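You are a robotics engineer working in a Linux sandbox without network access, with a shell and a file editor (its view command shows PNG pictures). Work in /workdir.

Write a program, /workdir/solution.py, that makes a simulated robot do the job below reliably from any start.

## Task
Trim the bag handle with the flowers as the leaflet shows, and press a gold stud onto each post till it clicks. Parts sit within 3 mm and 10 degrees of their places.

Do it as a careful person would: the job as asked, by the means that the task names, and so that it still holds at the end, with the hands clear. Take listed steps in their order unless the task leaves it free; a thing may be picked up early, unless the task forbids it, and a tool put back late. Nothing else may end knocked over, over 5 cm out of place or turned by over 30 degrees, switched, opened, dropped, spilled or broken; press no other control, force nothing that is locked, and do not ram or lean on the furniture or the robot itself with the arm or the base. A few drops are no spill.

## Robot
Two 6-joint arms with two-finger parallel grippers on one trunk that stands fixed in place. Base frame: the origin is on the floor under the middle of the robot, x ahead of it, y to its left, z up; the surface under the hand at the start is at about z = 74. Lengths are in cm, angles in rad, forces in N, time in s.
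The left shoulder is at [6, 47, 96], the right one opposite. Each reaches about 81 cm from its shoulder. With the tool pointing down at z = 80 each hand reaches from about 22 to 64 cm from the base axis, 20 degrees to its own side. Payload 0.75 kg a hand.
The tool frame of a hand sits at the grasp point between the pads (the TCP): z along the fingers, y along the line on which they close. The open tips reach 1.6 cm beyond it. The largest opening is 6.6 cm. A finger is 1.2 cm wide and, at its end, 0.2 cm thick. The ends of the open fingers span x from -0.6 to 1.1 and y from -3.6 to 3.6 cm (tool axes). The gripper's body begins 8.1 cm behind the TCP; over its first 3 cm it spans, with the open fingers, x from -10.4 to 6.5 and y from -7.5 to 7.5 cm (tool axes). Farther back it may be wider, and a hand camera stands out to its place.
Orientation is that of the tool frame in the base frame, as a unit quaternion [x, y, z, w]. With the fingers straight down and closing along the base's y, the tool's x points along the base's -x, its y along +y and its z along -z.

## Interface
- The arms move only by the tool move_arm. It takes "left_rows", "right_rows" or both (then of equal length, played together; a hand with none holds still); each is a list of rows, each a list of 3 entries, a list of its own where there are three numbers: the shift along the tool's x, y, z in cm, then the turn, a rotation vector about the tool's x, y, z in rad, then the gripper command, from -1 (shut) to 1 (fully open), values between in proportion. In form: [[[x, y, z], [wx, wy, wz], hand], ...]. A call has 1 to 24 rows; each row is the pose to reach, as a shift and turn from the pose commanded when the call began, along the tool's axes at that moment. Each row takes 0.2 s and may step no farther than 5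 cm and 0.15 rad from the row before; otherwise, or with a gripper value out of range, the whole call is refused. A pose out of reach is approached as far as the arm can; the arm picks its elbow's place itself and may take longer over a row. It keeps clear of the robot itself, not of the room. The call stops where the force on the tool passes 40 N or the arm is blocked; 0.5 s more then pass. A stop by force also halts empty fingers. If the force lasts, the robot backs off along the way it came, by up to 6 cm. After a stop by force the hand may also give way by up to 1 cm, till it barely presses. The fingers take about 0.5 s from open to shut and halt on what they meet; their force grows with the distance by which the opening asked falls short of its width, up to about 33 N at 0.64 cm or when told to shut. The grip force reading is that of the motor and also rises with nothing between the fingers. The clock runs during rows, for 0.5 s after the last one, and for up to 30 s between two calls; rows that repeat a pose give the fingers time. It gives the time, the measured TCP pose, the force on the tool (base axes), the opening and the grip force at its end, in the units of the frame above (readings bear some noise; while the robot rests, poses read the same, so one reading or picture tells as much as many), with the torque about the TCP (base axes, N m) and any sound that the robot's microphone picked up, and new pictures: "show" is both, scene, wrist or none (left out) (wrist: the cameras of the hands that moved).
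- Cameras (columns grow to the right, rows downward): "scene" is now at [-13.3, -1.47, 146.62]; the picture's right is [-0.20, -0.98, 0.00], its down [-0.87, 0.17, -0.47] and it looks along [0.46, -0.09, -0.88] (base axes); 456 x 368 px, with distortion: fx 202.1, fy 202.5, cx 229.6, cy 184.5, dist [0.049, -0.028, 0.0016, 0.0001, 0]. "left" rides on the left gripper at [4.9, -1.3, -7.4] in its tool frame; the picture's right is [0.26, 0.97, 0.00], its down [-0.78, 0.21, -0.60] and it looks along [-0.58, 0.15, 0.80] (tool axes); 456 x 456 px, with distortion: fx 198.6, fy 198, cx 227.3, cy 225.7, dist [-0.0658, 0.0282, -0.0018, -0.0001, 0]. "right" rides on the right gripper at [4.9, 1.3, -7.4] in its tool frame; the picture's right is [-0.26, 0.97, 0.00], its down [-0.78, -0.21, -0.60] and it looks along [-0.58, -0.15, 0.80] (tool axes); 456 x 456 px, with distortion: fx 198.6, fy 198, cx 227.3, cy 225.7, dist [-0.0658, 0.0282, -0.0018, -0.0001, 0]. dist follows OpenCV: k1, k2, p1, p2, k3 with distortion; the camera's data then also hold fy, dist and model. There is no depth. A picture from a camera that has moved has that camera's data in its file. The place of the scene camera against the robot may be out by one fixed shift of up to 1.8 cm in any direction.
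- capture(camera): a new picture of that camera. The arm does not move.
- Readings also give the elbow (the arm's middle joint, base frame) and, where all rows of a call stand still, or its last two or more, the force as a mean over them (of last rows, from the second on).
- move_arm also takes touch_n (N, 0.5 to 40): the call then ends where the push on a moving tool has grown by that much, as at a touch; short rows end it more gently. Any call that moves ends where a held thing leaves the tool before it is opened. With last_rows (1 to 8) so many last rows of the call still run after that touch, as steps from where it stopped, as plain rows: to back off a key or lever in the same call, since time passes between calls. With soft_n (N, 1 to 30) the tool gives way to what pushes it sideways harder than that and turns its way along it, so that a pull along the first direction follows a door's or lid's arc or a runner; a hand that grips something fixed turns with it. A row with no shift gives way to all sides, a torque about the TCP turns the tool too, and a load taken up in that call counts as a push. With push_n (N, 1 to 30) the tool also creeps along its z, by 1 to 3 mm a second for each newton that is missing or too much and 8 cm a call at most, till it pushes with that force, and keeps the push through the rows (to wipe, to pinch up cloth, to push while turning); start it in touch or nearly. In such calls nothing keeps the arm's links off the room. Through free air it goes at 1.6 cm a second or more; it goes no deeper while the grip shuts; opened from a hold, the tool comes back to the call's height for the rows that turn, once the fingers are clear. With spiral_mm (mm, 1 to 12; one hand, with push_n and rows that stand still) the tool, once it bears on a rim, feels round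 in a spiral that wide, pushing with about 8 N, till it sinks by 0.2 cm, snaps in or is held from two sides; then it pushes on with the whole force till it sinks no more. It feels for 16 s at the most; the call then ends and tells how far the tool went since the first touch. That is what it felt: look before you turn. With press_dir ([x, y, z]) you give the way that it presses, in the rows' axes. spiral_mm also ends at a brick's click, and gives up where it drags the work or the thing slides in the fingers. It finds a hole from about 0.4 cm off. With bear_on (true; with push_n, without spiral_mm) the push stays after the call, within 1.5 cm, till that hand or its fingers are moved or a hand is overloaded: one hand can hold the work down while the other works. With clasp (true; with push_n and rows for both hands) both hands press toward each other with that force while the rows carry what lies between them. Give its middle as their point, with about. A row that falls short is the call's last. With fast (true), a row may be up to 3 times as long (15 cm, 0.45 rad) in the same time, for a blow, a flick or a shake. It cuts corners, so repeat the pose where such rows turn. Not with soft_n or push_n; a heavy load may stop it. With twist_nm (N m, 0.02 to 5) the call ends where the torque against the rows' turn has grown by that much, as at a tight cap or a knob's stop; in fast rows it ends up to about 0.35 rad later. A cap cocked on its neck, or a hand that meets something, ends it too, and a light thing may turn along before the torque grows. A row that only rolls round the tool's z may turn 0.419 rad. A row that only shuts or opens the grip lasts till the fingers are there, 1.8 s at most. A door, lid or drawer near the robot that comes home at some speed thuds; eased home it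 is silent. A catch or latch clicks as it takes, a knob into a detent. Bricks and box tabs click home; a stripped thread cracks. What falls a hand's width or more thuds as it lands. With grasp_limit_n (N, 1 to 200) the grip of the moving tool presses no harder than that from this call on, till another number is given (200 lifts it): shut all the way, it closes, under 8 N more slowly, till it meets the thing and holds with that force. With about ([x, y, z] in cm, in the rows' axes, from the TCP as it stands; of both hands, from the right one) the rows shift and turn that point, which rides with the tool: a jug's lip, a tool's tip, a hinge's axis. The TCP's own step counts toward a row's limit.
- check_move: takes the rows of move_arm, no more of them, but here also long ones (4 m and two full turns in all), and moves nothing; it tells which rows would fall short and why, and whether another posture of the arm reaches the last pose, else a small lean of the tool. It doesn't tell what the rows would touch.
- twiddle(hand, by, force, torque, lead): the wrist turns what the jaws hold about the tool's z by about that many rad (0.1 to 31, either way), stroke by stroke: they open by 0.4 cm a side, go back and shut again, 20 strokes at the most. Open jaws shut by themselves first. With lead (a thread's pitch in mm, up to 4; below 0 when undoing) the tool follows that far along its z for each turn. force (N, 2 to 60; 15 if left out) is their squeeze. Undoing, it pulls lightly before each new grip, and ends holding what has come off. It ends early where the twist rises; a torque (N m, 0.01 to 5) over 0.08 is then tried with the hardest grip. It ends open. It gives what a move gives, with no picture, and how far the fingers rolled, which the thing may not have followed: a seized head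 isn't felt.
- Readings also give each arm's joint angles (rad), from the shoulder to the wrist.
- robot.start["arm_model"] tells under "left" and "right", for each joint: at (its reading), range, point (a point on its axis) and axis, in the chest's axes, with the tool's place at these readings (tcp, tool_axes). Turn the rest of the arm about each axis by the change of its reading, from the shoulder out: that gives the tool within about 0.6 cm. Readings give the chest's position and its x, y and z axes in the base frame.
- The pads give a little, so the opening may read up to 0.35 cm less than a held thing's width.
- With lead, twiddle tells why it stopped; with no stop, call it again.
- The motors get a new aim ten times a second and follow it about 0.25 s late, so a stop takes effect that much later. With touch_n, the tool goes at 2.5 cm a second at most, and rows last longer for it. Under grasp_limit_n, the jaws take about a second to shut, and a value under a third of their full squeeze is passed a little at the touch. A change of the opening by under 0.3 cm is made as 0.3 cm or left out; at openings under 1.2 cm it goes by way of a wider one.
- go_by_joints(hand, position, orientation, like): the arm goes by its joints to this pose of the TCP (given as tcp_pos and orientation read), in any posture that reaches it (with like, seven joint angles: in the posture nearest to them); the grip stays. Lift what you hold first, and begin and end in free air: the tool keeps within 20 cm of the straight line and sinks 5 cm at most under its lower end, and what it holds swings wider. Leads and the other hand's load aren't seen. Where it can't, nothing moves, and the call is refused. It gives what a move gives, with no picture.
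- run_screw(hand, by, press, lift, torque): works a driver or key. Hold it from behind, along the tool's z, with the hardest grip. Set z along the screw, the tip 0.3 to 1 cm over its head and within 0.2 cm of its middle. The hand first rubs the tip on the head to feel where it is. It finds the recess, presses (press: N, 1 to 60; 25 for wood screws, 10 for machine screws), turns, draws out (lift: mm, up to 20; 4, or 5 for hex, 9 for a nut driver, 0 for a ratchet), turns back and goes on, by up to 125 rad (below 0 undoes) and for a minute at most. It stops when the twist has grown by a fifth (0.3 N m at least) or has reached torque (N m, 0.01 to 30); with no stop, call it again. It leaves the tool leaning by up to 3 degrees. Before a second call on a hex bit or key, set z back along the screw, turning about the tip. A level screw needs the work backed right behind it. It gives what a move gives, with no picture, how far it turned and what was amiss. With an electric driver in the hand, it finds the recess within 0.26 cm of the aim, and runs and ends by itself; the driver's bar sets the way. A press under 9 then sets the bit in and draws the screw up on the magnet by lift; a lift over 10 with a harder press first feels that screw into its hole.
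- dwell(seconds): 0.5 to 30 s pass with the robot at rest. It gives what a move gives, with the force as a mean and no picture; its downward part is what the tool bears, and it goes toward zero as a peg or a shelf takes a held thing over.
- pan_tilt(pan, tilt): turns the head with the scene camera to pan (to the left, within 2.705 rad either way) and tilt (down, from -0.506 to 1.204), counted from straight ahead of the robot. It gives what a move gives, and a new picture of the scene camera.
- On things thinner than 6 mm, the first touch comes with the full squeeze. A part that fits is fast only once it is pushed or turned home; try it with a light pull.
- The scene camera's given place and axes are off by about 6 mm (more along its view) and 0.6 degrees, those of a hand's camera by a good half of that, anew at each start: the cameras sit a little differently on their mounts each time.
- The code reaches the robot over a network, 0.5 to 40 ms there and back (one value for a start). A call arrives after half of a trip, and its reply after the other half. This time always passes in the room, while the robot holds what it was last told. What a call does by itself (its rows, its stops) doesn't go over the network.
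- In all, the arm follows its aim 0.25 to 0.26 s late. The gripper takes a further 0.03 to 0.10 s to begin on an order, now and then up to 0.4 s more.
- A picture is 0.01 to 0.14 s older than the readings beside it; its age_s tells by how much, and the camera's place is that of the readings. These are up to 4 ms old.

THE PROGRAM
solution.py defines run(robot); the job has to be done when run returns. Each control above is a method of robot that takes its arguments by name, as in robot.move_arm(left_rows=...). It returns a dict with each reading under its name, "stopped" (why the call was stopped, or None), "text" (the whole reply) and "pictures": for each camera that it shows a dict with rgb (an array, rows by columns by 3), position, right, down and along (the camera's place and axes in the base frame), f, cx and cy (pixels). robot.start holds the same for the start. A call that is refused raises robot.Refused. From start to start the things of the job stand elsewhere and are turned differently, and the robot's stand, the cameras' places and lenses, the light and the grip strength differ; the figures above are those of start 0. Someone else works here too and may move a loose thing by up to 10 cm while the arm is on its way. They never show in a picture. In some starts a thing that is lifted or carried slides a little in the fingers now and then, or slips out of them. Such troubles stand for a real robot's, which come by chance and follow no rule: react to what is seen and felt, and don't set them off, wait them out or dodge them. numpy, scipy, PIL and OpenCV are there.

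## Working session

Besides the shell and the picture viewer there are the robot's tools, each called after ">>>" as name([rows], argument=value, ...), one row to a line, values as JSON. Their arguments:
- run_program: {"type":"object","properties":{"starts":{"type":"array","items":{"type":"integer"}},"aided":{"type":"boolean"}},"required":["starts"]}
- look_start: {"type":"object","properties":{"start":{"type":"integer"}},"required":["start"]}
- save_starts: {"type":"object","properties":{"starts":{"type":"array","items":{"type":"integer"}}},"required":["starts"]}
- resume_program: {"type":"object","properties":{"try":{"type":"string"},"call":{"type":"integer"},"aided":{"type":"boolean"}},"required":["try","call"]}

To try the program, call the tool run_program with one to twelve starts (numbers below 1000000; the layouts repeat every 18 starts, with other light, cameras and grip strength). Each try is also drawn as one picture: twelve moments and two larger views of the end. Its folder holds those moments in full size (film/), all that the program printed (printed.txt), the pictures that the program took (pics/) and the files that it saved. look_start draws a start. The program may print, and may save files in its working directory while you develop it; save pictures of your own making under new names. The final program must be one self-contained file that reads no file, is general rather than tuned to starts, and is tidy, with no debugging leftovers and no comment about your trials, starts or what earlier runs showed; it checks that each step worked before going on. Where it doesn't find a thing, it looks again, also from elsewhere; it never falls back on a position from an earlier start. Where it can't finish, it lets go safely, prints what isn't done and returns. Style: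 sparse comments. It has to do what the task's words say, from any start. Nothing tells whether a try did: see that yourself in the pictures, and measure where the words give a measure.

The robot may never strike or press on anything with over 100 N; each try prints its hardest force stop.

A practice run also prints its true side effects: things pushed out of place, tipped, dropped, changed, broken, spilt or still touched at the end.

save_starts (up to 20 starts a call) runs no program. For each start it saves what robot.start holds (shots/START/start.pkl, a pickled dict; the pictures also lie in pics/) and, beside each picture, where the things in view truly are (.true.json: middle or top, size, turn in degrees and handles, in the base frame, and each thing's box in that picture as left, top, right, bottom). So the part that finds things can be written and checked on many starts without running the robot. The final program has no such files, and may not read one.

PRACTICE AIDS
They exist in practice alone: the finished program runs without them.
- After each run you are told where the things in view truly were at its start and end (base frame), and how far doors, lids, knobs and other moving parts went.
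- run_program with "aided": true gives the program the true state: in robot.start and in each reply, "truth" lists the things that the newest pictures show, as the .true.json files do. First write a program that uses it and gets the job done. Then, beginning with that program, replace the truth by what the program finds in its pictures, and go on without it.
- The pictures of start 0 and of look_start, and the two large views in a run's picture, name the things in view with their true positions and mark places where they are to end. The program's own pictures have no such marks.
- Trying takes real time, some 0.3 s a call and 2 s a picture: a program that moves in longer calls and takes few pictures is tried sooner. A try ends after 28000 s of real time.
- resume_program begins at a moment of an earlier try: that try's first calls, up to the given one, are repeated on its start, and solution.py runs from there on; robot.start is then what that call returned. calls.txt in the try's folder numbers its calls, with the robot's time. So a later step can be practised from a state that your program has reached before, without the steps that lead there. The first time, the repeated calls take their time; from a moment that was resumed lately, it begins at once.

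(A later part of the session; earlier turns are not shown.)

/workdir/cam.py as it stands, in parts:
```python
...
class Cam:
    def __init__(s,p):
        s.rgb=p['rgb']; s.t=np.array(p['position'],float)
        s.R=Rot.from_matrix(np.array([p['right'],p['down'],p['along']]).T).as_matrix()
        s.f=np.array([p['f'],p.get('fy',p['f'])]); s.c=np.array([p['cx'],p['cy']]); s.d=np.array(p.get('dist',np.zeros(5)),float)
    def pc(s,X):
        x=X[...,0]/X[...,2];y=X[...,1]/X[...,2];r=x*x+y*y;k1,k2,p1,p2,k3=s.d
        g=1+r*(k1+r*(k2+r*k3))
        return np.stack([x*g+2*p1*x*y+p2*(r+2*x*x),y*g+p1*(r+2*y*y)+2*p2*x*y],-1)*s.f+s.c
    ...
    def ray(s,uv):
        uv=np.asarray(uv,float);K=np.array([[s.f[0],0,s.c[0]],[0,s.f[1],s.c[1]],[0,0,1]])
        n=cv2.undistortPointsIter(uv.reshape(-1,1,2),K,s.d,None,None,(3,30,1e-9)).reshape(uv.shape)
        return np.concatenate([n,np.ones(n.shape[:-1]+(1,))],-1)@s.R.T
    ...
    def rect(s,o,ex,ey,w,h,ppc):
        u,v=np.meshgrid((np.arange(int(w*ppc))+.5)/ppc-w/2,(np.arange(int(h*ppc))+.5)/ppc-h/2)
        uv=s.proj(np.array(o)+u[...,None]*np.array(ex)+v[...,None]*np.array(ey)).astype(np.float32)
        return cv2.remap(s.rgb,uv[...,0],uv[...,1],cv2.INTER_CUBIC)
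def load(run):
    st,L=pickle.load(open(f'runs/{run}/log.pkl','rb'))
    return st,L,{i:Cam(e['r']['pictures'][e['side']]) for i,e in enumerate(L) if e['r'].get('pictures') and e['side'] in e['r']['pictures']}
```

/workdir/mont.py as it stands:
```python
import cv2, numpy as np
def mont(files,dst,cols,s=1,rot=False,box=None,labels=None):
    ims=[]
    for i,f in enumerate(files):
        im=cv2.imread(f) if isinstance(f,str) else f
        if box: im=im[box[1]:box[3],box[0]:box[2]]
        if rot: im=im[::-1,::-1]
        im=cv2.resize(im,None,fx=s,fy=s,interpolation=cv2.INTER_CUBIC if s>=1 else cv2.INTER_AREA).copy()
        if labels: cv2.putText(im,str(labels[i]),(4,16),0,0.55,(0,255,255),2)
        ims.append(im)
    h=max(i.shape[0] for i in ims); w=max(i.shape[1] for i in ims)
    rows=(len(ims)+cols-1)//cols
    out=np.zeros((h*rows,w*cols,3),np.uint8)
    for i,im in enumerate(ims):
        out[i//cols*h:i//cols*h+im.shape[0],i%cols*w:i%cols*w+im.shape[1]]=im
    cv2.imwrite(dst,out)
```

View /workdir/v/a.png

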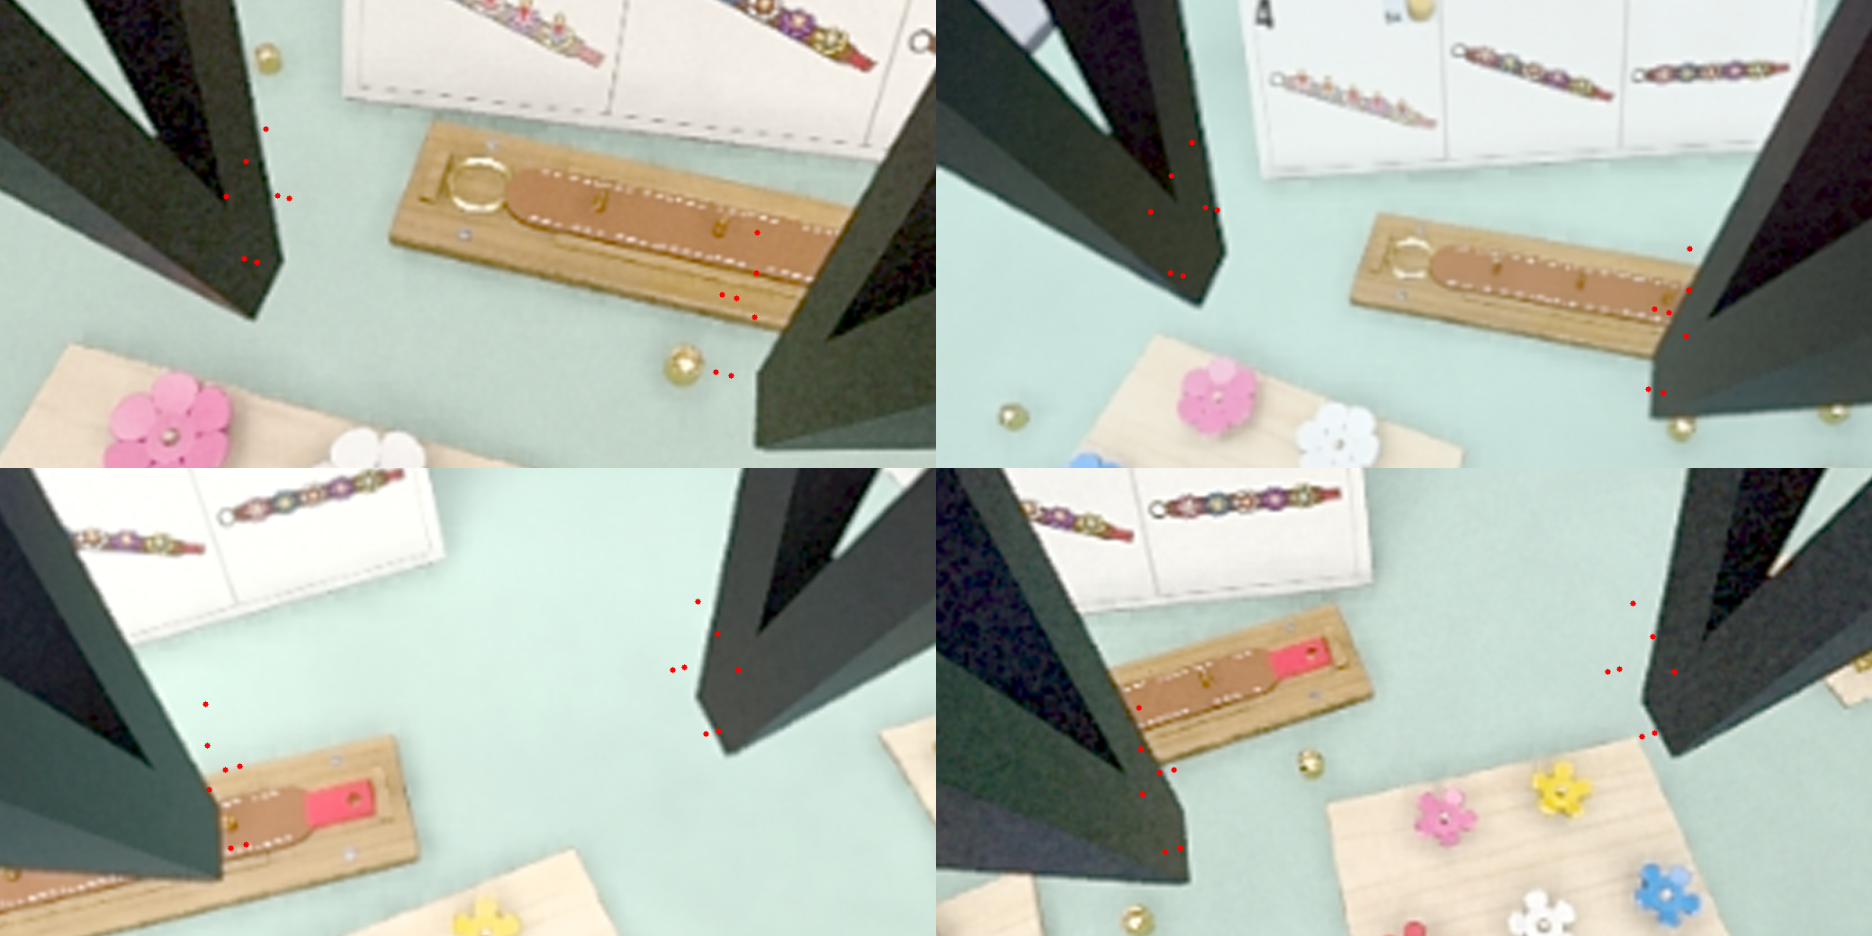

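```bash
cd /workdir; cat > fing2.py <<'E'
from cam import *
from scipy.optimize import least_squares
from scipy.ndimage import map_coordinates
st,L,C=load('006_start8')
for i in list(C)[:28:3]:
    e=L[i]; s=e['side']; c=C[i]; p=np.array(e['r'][s+'_tcp_pos']); R=Rot.from_quat(e['r'][s+'_orientation']).as_matrix()
    im=c.rgb.astype(float); l=np.log(im+4); a=l[...,0]-l[...,1]; b=l[...,2]-l[...,1]
    m=(a<-.08)&(b<.06)&(b>-.35)&(im[...,1]>60)&(a>-.5)
    print(i,s,R.T@(c.t-p),R.T@c.R[:,2],np.median(a[m]).round(3),np.median(b[m]).round(3),np.percentile(im[m][:,1],[50,90]))
def corners(c,side):
    g=c.rgb.astype(float).max(2); m=(cv2.GaussianBlur(g,(0,0),.7)<62).astype(np.uint8)
    out=[]
    sg=1 if side=='left' else -1
    for sy in (-1,1):
        ct=np.array([4.9,-1.3*sg,-7.4]); Rt=Rot.from_matrix(np.array([[.26*sg,.97,0],[-.78,.21*sg,-.6],[-.58,.15*sg,.8]]).T).as_matrix()
        P=lambda X:c.pc((np.array(X)-ct)@Rt)
        u0=P([1.1,3.3*sy,1.6])
        cs=cv2.findContours(m,cv2.RETR_EXTERNAL,cv2.CHAIN_APPROX_NONE)[0]
        cs=min([k[:,0] for k in cs if len(k)>200],key=lambda k:np.linalg.norm(k-u0,axis=1).min())
        near=np.linalg.norm(cs-u0,axis=1)<25
        d=np.array([-.4*sy,-1]); i0=np.argmax(np.where(near,cs@d,-1e9))
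        seg=cs[(i0+np.arange(-55,56))%len(cs)].astype(float)
        if (seg[0]-seg[-1])@[sy,0]<0: seg=seg[::-1]
        lines=[]
        for a,b in [(15,51),(58,63),(72,105)]:
            q=seg[a:b+1]; t=q[-1]-q[0]; t/=np.linalg.norm(t); n=np.array([-t[1],t[0]])
            for it in range(2):
                o=np.arange(-4,4.01,.25); S=q[:,None]+o[:,None]*n
                v=map_coordinates(g,[S[...,1],S[...,0]],order=1); gr=np.abs(np.gradient(v,axis=1))**2
                q=q+((gr*o).sum(1)/gr.sum(1))[:,None]*n
            vx,vy,x0,y0=cv2.fitLine(q.astype(np.float32),cv2.DIST_HUBER,.3,.01,.01)[:,0]
            lines.append(np.cross([x0,y0,1],[x0+vx,y0+vy,1.]))
        pt=lambda a,b:(lambda x:x[:2]/x[2])(np.cross(a,b))
        A,B=pt(lines[0],lines[1]),pt(lines[1],lines[2])
        out.append([A,B,seg[20],seg[100]])
    return np.array(out)
D=[]
for i in range(18):
    s0=pickle.load(open(f'shots/{i}/start.pkl','rb'))
    for side in ['left','right']:
        c=Cam(s0['pictures'][side]); p=np.array(s0[side+'_tcp_pos']); R=Rot.from_quat(s0[side+'_orientation']).as_matrix()
        k=corners(c,side); c.t=R.T@(c.t-p); c.R=R.T@c.R
        D.append((c,k,side))
        # symmetric pair triangulation with half separation 3.3
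        o=[]
        for j in range(2):
            r=c.ray(k[:,j]); 
            A=np.array([[r[0,0],-r[1,0]],[r[0,1],-r[1,1]],[r[0,2],-r[1,2]]]); lam=np.linalg.lstsq(A,[0,-6.6,0],rcond=None)[0]
            o.append(c.t+(r*lam[:,None]).mean(0))
        D[-1]+=(np.array(o),)
for side in ['left','right']:
    o=np.array([d[3] for d in D if d[2]==side]); print(side,np.median(o,0),o.std(0)); print(np.median(o[:,0]-o[:,1],0),np.median(np.abs(o[:,0]-o[:,1]-np.median(o[:,0]-o[:,1],0)),0))
    print('cam',np.mean([d[0].t for d in D if d[2]==side],0), np.mean([d[0].R for d in D if d[2]==side],0))
pickle.dump(D,open('fing.pkl','wb'))
E
python3 fing2.py
```

```text
2 right [ 4.87   1.26  -7.358] [-0.576 -0.152  0.803] -0.2 -0.144 [152. 169.]
5 right [ 4.892  1.246 -7.336] [-0.576 -0.152  0.803] -0.201 -0.141 [148. 172.]
13 right [ 4.886  1.273 -7.361] [-0.575 -0.152  0.804] -0.241 -0.178 [ 85. 154.]
22 right [ 4.805  1.279 -7.338] [-0.575 -0.153  0.804] -0.198 -0.132 [160. 180.]
31 right [ 4.881  1.25  -7.34 ] [-0.577 -0.152  0.803] -0.2 -0.129 [168. 182.]
40 right [ 4.902  1.263 -7.348] [-0.577 -0.152  0.803] -0.207 -0.144 [148. 187.]
51 left [ 4.768 -1.395 -7.31 ] [-0.576  0.152  0.804] -0.173 -0.137 [162. 172.]
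60 left [ 4.77  -1.379 -7.28 ] [-0.575  0.154  0.803] -0.174 -0.15 [135. 167.]
69 left [ 4.816 -1.295 -7.267] [-0.576  0.152  0.803] -0.165 -0.151 [161. 176.]
75 left [ 4.761 -1.309 -7.279] [-0.577  0.153  0.802] -0.166 -0.152 [157. 183.]
left [[ 1.024 -0.139  1.593]
 [ 0.001 -0.138  1.613]] [[0.313 0.256 0.406]
 [0.322 0.261 0.407]]
[ 1.024 -0.014 -0.021] [0.011 0.016 0.043]
cam [ 4.834 -1.27  -7.318] [[ 0.256 -0.776 -0.576]
 [ 0.967  0.206  0.153]
 [-0.    -0.596  0.803]]
right [[ 0.896  0.012  1.793]
 [-0.141  0.006  1.79 ]] [[0.276 0.182 0.406]
 [0.282 0.186 0.379]]
[ 1.032  0.018 -0.048] [0.009 0.012 0.026]
cam [ 4.841  1.297 -7.319] [[-0.257 -0.776 -0.576]
 [ 0.966 -0.206 -0.153]
 [ 0.    -0.596  0.803]]
```

```bash
cd /workdir; cat > fing3.py <<'E'
from cam import *
from mont import *
import __main__; __main__.Cam=Cam
D=pickle.load(open('fing.pkl','rb'))
ims=[]
for idx,sy in [(10,1),(15,-1),(10,-1)]:
    c,k,side,o=D[idx]; c.t=c.t-(o.mean(0)-[.55,0,1.6])
    im=c.rect([1,3.3*sy,-1],[1,0,0],[0,0,1],6,6,80)[...,::-1]
    im=np.clip(255*(im/110.)**.7,0,255).astype(np.uint8)
    for x in range(-2,5):
        for z in range(-4,3): cv2.circle(im,(int((x-1+3)*80),int((z+1+3)*80)),2,(0,0,255) if x or z else (0,255,0),-1)
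    ims.append(im)
    c.t=c.t+(o.mean(0)-[.55,0,1.6])
mont(ims,'v/a.png',3)
P=[]
for c,k,side,o in D:
    t=c.t-(o.mean(0)-[.55,0,1.6]); row=[]
    for j,sy in enumerate((-1,1)):
        r=c.ray(k[j]); row.append(t+r*((3.3*sy-t[1])/r[:,1])[:,None])
    P.append(row if side=='left' else np.array(row)[::-1]*[1,-1,1])
print(np.median(P,0))
E
python3 fing3.py
```

```text
[[[ 1.088 -3.3    1.561]
  [ 0.031 -3.3    1.655]
  [ 2.49  -3.3   -2.484]
  [-0.066 -3.3   -0.687]]

 [[ 1.049  3.3    1.596]
  [ 0.032  3.3    1.593]
  [ 2.008  3.3   -1.677]
  [-0.327  3.3   -0.57 ]]]
```

View /workdir/v/a.png

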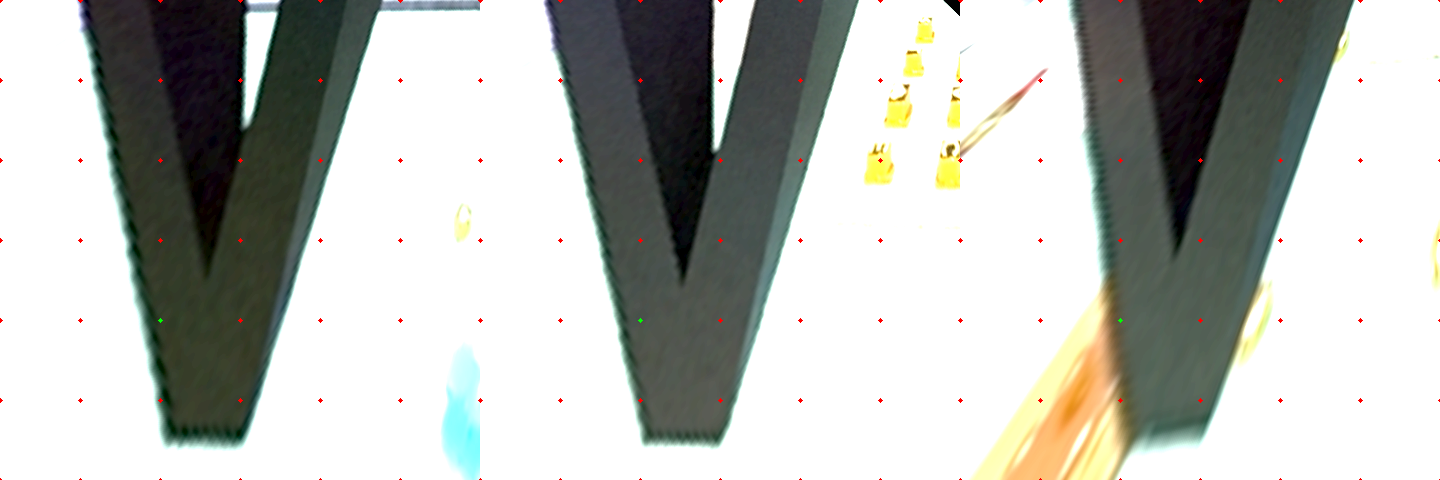

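```bash
mkdir -p /workdir/src; cd /workdir; cat > src/a_geom.py <<'E'
"""Trims the flower bag handle: five large flowers, five small flowers, five studs."""
import cv2
import numpy as np
from scipy.spatial.transform import Rotation

UP = np.array([0.0, 0.0, 1.0])


# ---------------------------------------------------------------- geometry

def rot(vector):
    return Rotation.from_rotvec(vector).as_matrix()


def rotvec(matrix):
    return Rotation.from_matrix(matrix).as_rotvec()


def frame(position=(0, 0, 0), axes=None):
    pose = np.eye(4)
    pose[:3, 3] = position
    if axes is not None:
        pose[:3, :3] = Rotation.from_matrix(axes).as_matrix()
    return pose


def level(position, yaw):
    return frame(position, rot(yaw * UP))


def inv(pose):
    back = np.eye(4)
    back[:3, :3] = pose[:3, :3].T
    back[:3, 3] = -pose[:3, :3].T @ pose[:3, 3]
    return back


def apply(pose, points):
    return np.asarray(points, float) @ pose[:3, :3].T + pose[:3, 3]


def twist(six):
    return frame(six[:3], rot(six[3:]))


def untwist(pose):
    return np.r_[pose[:3, 3], rotvec(pose[:3, :3])]


def yaw_of(pose):
    return np.arctan2(pose[1, 0] - pose[0, 1], pose[0, 0] + pose[1, 1])


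def wrap(angle, period=2 * np.pi):
    return (angle + period / 2) % period - period / 2


def norm(vector):
    return np.linalg.norm(vector, axis=-1)


def ramp(x, zero, one):
    return np.clip((x - zero) / (one - zero), 0, 1)
E
cat > src/b_view.py <<'E'


# ---------------------------------------------------------------- pictures

def table_colour(rgb):
    log = np.log(rgb + 4.0)
    red, blue = log[..., 0] - log[..., 1], log[..., 2] - log[..., 1]
    green = (red < -0.08) & (red > -0.5) & (blue < 0.04) & (blue > -0.35) & (rgb[..., 1] > 70)
    green &= rgb[..., 1] >= np.percentile(rgb[green, 1], 40)
    return np.median(rgb[green], axis=0)


class View:
    """A picture with its lens, its pose as read and colours balanced on the table top."""

    def __init__(self, picture, table):
        self.rgb = picture['rgb'].astype(np.float32)
        self.size = np.array(self.rgb.shape[1::-1])
        self.pose = frame(picture['position'], np.array([picture[k] for k in ('right', 'down', 'along')]).T)
        self.focal = np.array([picture['f'], picture.get('fy', picture['f'])], float)
        self.middle = np.array([picture['cx'], picture['cy']], float)
        self.dist = np.array(picture.get('dist', np.zeros(5)), float)
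        self.white = np.log(table + 4.0) + (0.18, 0.0, 0.07)

    def project(self, points):
        xy = np.clip(points[..., :2] / np.maximum(points[..., 2:], 0.2), -2.5, 2.5)
        x, y = xy[..., 0], xy[..., 1]
        k1, k2, p1, p2, k3 = self.dist
        r2 = x * x + y * y
        gain = 1 + np.minimum(r2, 3) * (k1 + np.minimum(r2, 3) * (k2 + np.minimum(r2, 3) * k3))
        bent = np.stack([x * gain + 2 * p1 * x * y + p2 * (r2 + 2 * x * x),
                         y * gain + 2 * p2 * x * y + p1 * (r2 + 2 * y * y)], -1)
        return bent * self.focal + self.middle

    def rays(self, pixels):
        pixels = np.asarray(pixels, float)
        rays = np.ones(pixels.shape[:-1] + (3,))
        rays[..., :2] = (pixels - self.middle) / self.focal
        for _ in range(8):
            rays[..., :2] += (pixels - self.project(rays)) / self.focal
        return rays

    def inside(self, pixels, margin=2):
        return np.all((pixels >= margin) & (pixels <= self.size - 1 - margin), axis=-1)

    def sample(self, pixels):
        grid = pixels.reshape(-1, pixels.shape[-2], 2).astype(np.float32)
        if not grid.size:
            return np.zeros(pixels.shape[:-1] + (3,), np.float32)
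        return cv2.remap(self.rgb, grid, None, cv2.INTER_LINEAR).reshape(pixels.shape[:-1] + (3,))

    def tones(self, rgb):
        log = np.log(rgb + 4.0) - self.white
        return log[..., 0] - log[..., 1], log[..., 2] - log[..., 1], log[..., 1], log.max(-1)

    def like(self, colour, rgb):
        """How much each colour sample looks like the named material, from 0 to 1."""
        red, blue, green, light = self.tones(rgb)
        lit = ramp(light, -1.5, -1.1)
        if colour == 'black':
            return ramp(light, -0.8, -1.2)
        if colour == 'pink':
            return lit * ramp(red, 0.15, 0.3) * ramp(blue - 0.2 * red, -0.05, 0.05) * ramp(red - blue, 0.0, 0.1)
        if colour == 'purple':
            return lit * ramp(red, 0.03, 0.15) * ramp(blue, 0.2, 0.35) * ramp(blue - red, 0.0, 0.1)
        if colour == 'blue':
            return lit * ramp(red, 0.0, -0.12) * ramp(blue, 0.1, 0.22)
        if colour == 'red':
            return lit * ramp(red, 0.45, 0.8) * ramp(blue + 0.3 * red, -0.1, 0.1) * ramp(blue - 0.22 * red, 0.05, -0.05)
        if colour == 'yellow':
            return lit * ramp(blue, -0.35, -0.6) * ramp(red + 0.33 * blue, 0.08, -0.03) * ramp(green, -0.9, -0.6)
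        if colour == 'white':
            return ramp(light, -1.1, -0.7) * ramp(abs(red), 0.13, 0.06) * ramp(abs(blue), 0.14, 0.07)
        if colour == 'table':
            return lit * ramp(red, -0.04, -0.12) * ramp(abs(blue + 0.08), 0.25, 0.15)
        if colour == 'wood':
            return lit * ramp(red, 0.0, 0.15) * ramp(blue, -0.2, -0.4)
        if colour == 'leather':
            return lit * ramp(red, 0.45, 0.6) * ramp(blue + 0.2 * red, 0.0, -0.15)
        if colour == 'gold':
            return ramp(light, -1.8, -1.4) * ramp(red - 0.7 * blue, 0.02, 0.22) * ramp(red, 0.6, 0.45)
        raise ValueError(colour)

    def edges(self, pixels, normals, reach, inner, outer=None):
        """Looks along each normal for the step out of a material; gives its offset and a weight."""
        step, wing = 0.5, 5
        count = int(reach / step) + wing + 3
        offsets = step * np.arange(-count, count + 1)
        places = pixels[:, None] + offsets[:, None] * normals[:, None]
        rgb = self.sample(places)
        share = self.like(inner, rgb) - (self.like(outer, rgb) if outer else 0)
        total = np.cumsum(share, axis=1)
        at = np.arange(wing + 3, len(offsets) - wing - 3)
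        drop = (total[:, at - 1] - total[:, at - wing - 1] - total[:, at + wing] + total[:, at]) / wing
        drop /= 2 if outer else 1
        rows = np.arange(len(pixels))
        best = np.argmax(drop * (1 - 0.3 * (offsets[at] / reach) ** 2), axis=1)
        weight = ramp(drop[rows, best], 0.3, 0.7)
        best = at[best]
        near = best[:, None] + np.arange(-3, 4)
        slope = norm(rgb[rows[:, None], near + 1] - rgb[rows[:, None], near - 1])
        best = near[rows, np.argmax(slope * np.array([0.7, 0.85, 1, 1, 1, 0.85, 0.7]), axis=1)]
        strip = rgb[rows[:, None], best[:, None] + np.arange(-4, 5)]
        before, after = strip[:, :2].mean(1), strip[:, -2:].mean(1)
        contrast = norm(before - after)
        mix = np.einsum('nkc,nc->nk', strip - after[:, None], before - after) / (contrast[:, None] ** 2 + 1e-6)
        found = offsets[best] + step * (np.clip(mix[:, 1:-1], -0.2, 1.2).sum(1) - 3.5)
        weight *= ramp(contrast, 6, 25) * self.inside(pixels + found[:, None] * normals, 4)
        if inner != 'black':
            weight *= 1 - ramp(self.tones(after)[3], -1.1, -1.5)
        return found, weight


class Fit:
    """A thing's pose in a camera's frame, refined from distances along picture normals."""

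    def __init__(self, view, guess, sigma):
        self.view, self.guess, self.pose = view, guess, guess
        self.prior = np.diag(1 / np.array(sigma, float) ** 2)
        self.cov = np.linalg.inv(self.prior)
        self.agree = np.zeros(0)

    def pixels(self, points, pose=None):
        return self.view.project(apply(self.pose if pose is None else pose, points))

    def update(self, points, normals, found, weight, spread):
        start = self.pixels(points)
        target = np.sum(start * normals, 1) + found
        slopes = np.stack([np.sum((self.pixels(points, self.pose @ twist(1e-4 * e)) - start) * normals, 1) / 1e-4
                           for e in np.eye(6)], 1)
        for _ in range(4):
            miss = target - np.sum(self.pixels(points) * normals, 1)
            trust = weight / (1 + (miss / spread) ** 2) ** 2 / max(spread, 1.0) ** 2
            info = slopes.T @ (slopes * trust[:, None]) + self.prior
            pull = slopes.T @ (trust * miss) - self.prior @ untwist(inv(self.guess) @ self.pose)
            self.pose = self.pose @ twist(np.linalg.solve(info, pull))
        self.cov = np.linalg.inv(info)
        self.agree = (weight > 0.3) & (abs(miss) < 1.0)


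def outline(view, pose, parts, directions=24):
    """Points and outward picture normals on the silhouette of a body made of convex parts."""
    angles = 2 * np.pi * np.arange(directions) / directions
    normals = np.stack([np.cos(angles), np.sin(angles)], 1)
    reach = view.project(apply(pose, parts)) @ normals.T
    points = np.take_along_axis(parts, reach.argmax(1)[..., None], 1).reshape(-1, 3)
    normals = np.tile(normals, (len(parts), 1))
    probe = (view.project(apply(pose, points)) + 1.5 * normals) @ normals[:directions].T
    free = ~np.all(probe[:, None] < reach.max(1)[None], axis=2).any(1)
    return points[free], normals[free]
E
cat > lib.py <<'E'
import glob, pickle, json
for _f in sorted(glob.glob('/workdir/src/*.py')): exec(compile(open(_f).read(),_f,'exec'))
from mont import mont
np.set_printoptions(precision=3,suppress=True,linewidth=170)
def draw(view,pts,s=5,pad=14,cols=None):
    pts=[np.atleast_2d(p) for p in pts]; a=np.vstack(pts); a=a[view.inside(a)]
    lo=np.maximum(a.min(0)-pad,0).astype(int); hi=np.minimum(a.max(0)+pad,view.size-1).astype(int)
    im=cv2.resize(np.clip(view.rgb[lo[1]:hi[1],lo[0]:hi[0],::-1]*1.2,0,255).astype(np.uint8),None,fx=s,fy=s,interpolation=cv2.INTER_CUBIC)
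    for P,c in zip(pts,cols or [(0,255,0),(0,0,255),(255,255,0),(255,0,255)]):
        for p in P: cv2.circle(im,tuple(((p-lo+.5)*s*16-8).astype(int)),20,c,-1,cv2.LINE_AA,4)
    return im[::-1,::-1].copy()
E
cat > cal1.py <<'E'
from lib import *
from scipy.optimize import least_squares
st,L=pickle.load(open('runs/006_start8/log.pkl','rb'))
tab={s:table_colour(st['pictures'][s]['rgb']) for s in ['left','right']}
V=lambda i:View(L[i]['r']['pictures'][L[i]['side']],tab[L[i]['side']])
def flower(n,c,a,b,egg,tilt,z,h,hr,hh,inset):
    t=np.linspace(0,2*np.pi,32,endpoint=False); out=[]
    s=a*np.cos(t); w=b*np.sin(t)*(1+egg*np.cos(t))
    P=np.vstack([np.stack([s*k,w*k,0*t+d],1) for d,k in ((h/2,1),(-h/2,1-inset))])@rot([0,-tilt,0]).T+[c,0,z]
    out=[P@rot(2*np.pi*k/n*UP).T for k in range(n)]
    out.append(np.vstack([np.stack([hr*np.cos(t),hr*np.sin(t),0*t+d],1) for d in (0,hh)]))
    return np.array(out)
def init(v,col,T):
    m=(v.like(col,v.rgb)>.5).astype(np.uint8); n,lab,s,c=cv2.connectedComponentsWithStats(m)
    u=v.project(apply(T,[0,0,.4])); k=min([k for k in range(1,n) if s[k,4]>150],key=lambda k:norm(c[k]-u))
    T=T.copy(); T[:3,3]+=(v.rays(c[k])-v.rays(u))*T[2,3]; return T
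big={'pink':(41,17,-47),'blue':(33.6,22.1,-98),'white':(40,9.1,-30),'purple':(31.5,6.2,-64),'yellow':(32.6,14.2,-81)}
sm={'white':(32.3,-22.3,-84),'yellow':(38.2,-26.8,-33),'red':(33.5,-15.8,-101),'pink':(39.4,-20.3,-50),'blue':(31,-28.8,-67)}
L3=pickle.load(open('runs/003_start8/log.pkl','rb'))
V3=lambda i,s:View(L3[i]['pictures'][s],tab[s])
jobs={6:([(V(48),'pink'),(V(51),'blue'),(V(54),'blue'),(V(57),'purple'),(V(54),'pink'),(V(57),'white'),(V3(11,'left'),'pink'),(V(48),'white'),(V(63),'white'),(V(57),'yellow')],big,[1.6,.9,.85,.1,.3,.4,.22,.9,.25,.05]),
      5:([(V(28),'yellow'),(V(28),'pink'),(V(34),'red'),(V(31),'yellow'),(V(43),'red'),(V3(16,'right'),'yellow'),(V3(16,'right'),'blue'),(V3(16,'right'),'white'),(V3(19,'right'),'red'),(V(40),'red')],sm,[1.3,.5,.5,.1,.45,.35,.22,.9,.25,.05])}
for n,(js,tr,par) in jobs.items():
    par=np.array(par); p0=par.copy(); F=[]
    for v,col in js:
        x,y,yaw=tr[col]; T=init(v,col,inv(v.pose)@level([x,y,75.4],np.radians(yaw)))
        F.append(Fit(v,T,[1,1,1,.07,.07,.2]))
    for it,reach in enumerate([8,6,4,3,3,2,2,2]):
        M=flower(n,*par); O=[]
        for f,(v,col) in zip(F,js):
            X,N=outline(v,f.pose,M,32); d,w=v.edges(f.pixels(X),N,reach,col); 
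            t=np.sum(f.pixels(X)*N,1)+d; idx=np.array([np.argmin(norm(M-x).min(1)) for x in X]); O.append((idx,N,t,w))
            f.update(X,N,d,w,reach/3)
        if it<2: continue
        def res(x):
            M=flower(n,*x[:10]); r=[(x[:10]-p0)/.15,[(M[0,:,0].max()-(2.5 if n==6 else 1.8))/.002]]
            for k,(f,(idx,N,t,w)) in enumerate(zip(F,O)):
                T=f.pose@twist(x[10+6*k:16+6*k]); r.append(w*((f.pixels(M,T)[idx]@N[:,:,None])[...,0].max(1)-t)); r.append(np.sqrt(np.diag(f.prior))*untwist(inv(f.guess)@T))
            return np.concatenate(r)
        x=least_squares(res,np.r_[par,np.zeros(6*len(F))],loss='soft_l1',f_scale=.4,max_nfev=8).x; par=x[:10]
        for k,f in enumerate(F): f.pose=f.pose@twist(x[10+6*k:16+6*k])
    M=flower(n,*par); print(n,par,np.ptp(M.reshape(-1,3),axis=0),M[...,2].max()); ims=[]
    for f,(v,col) in zip(F,js):
        X,N=outline(v,f.pose,M,32); d,w=v.edges(f.pixels(X),N,2,col); W=v.pose@f.pose
        print(col,W[:3,3]-[*tr[col][:2],75.4],np.degrees(rotvec(W[:3,:3]@rot(-np.radians(tr[col][2])*UP))),'rms %.2f'%np.sqrt(np.average(d**2,weights=w)),(w>.3).mean().round(2))
        ims.append(draw(v,[f.pixels(X)[w>.3],f.pixels(X)[w<=.3]],3,6))
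    mont(ims,f'v/f{n}.png',5)
a,b=cv2.imread('v/f6.png'),cv2.imread('v/f5.png'); mont([a,b],'v/a.png',1)
E
python3 cal1.py
```

```text
6 [1.667 0.85  0.927 0.182 0.298 0.367 0.153 1.461 0.25  0.003] [5.    4.685 0.69 ] 0.690478293823032
pink [ 0.438 -0.746 -0.26 ] [-2.862  0.637  0.523] rms 0.54 1.0
blue [ 0.425 -0.829 -0.246] [-2.29   0.113  0.354] rms 0.44 0.99
blue [-0.654 -1.382  0.014] [-0.809  0.819 -1.186] rms 0.32 0.83
purple [-0.895 -1.333  0.058] [-0.429  0.862 -1.385] rms 0.38 0.84
pink [-0.597 -1.665 -0.005] [ 0.034  1.43  -0.431] rms 0.86 0.97
white [-0.587 -1.532 -0.023] [-0.499  2.081 -1.851] rms 0.39 0.99
pink [ 0.588 -0.7   -0.219] [ 2.22  -1.025  0.855] rms 0.48 0.92
white [1.265 0.099 0.3  ] [-1.312 -1.584  9.207] rms 1.22 0.07
white [-0.568 -1.106 -0.53 ] [ 0.782 -1.904  0.565] rms 0.63 0.45
yellow [-0.705 -1.289 -0.064] [-0.794 -0.018 -1.147] rms 0.45 0.5
5 [1.3   0.529 0.583 0.154 0.438 0.306 0.129 1.004 0.233 0.012] [3.409 3.511 0.589] 0.5888868888983733
yellow [ 0.407  0.131 -1.05 ] [-1.927  0.636  3.328] rms 0.31 0.99
pink [ 0.13   0.501 -1.193] [-1.649 -0.507  3.14 ] rms 0.64 0.93
red [ 1.943  1.392 -0.254] [-1.997 -3.785  2.858] rms 1.01 0.9
yellow [ 1.46   0.733 -0.766] [-1.954 -0.943  3.766] rms 0.47 0.83
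red [ 1.808  1.018 -0.508] [-2.025 -2.026  2.99 ] rms 0.77 0.76
yellow [ 0.371  0.116 -1.286] [-1.559  0.817  3.328] rms 0.24 0.98
blue [ 0.232 -0.403 -1.259] [-1.098 -0.362  3.313] rms 0.22 0.81
white [-0.149  0.047 -1.565] [ 0.695 -1.199  3.181] rms 0.33 0.64
red [ 0.778 -0.721 -1.16 ] [-0.875 -0.268  2.987] rms 0.42 0.99
red [2.184 0.927 0.246] [-2.126 -0.295  4.232] rms 0.82 0.87
```

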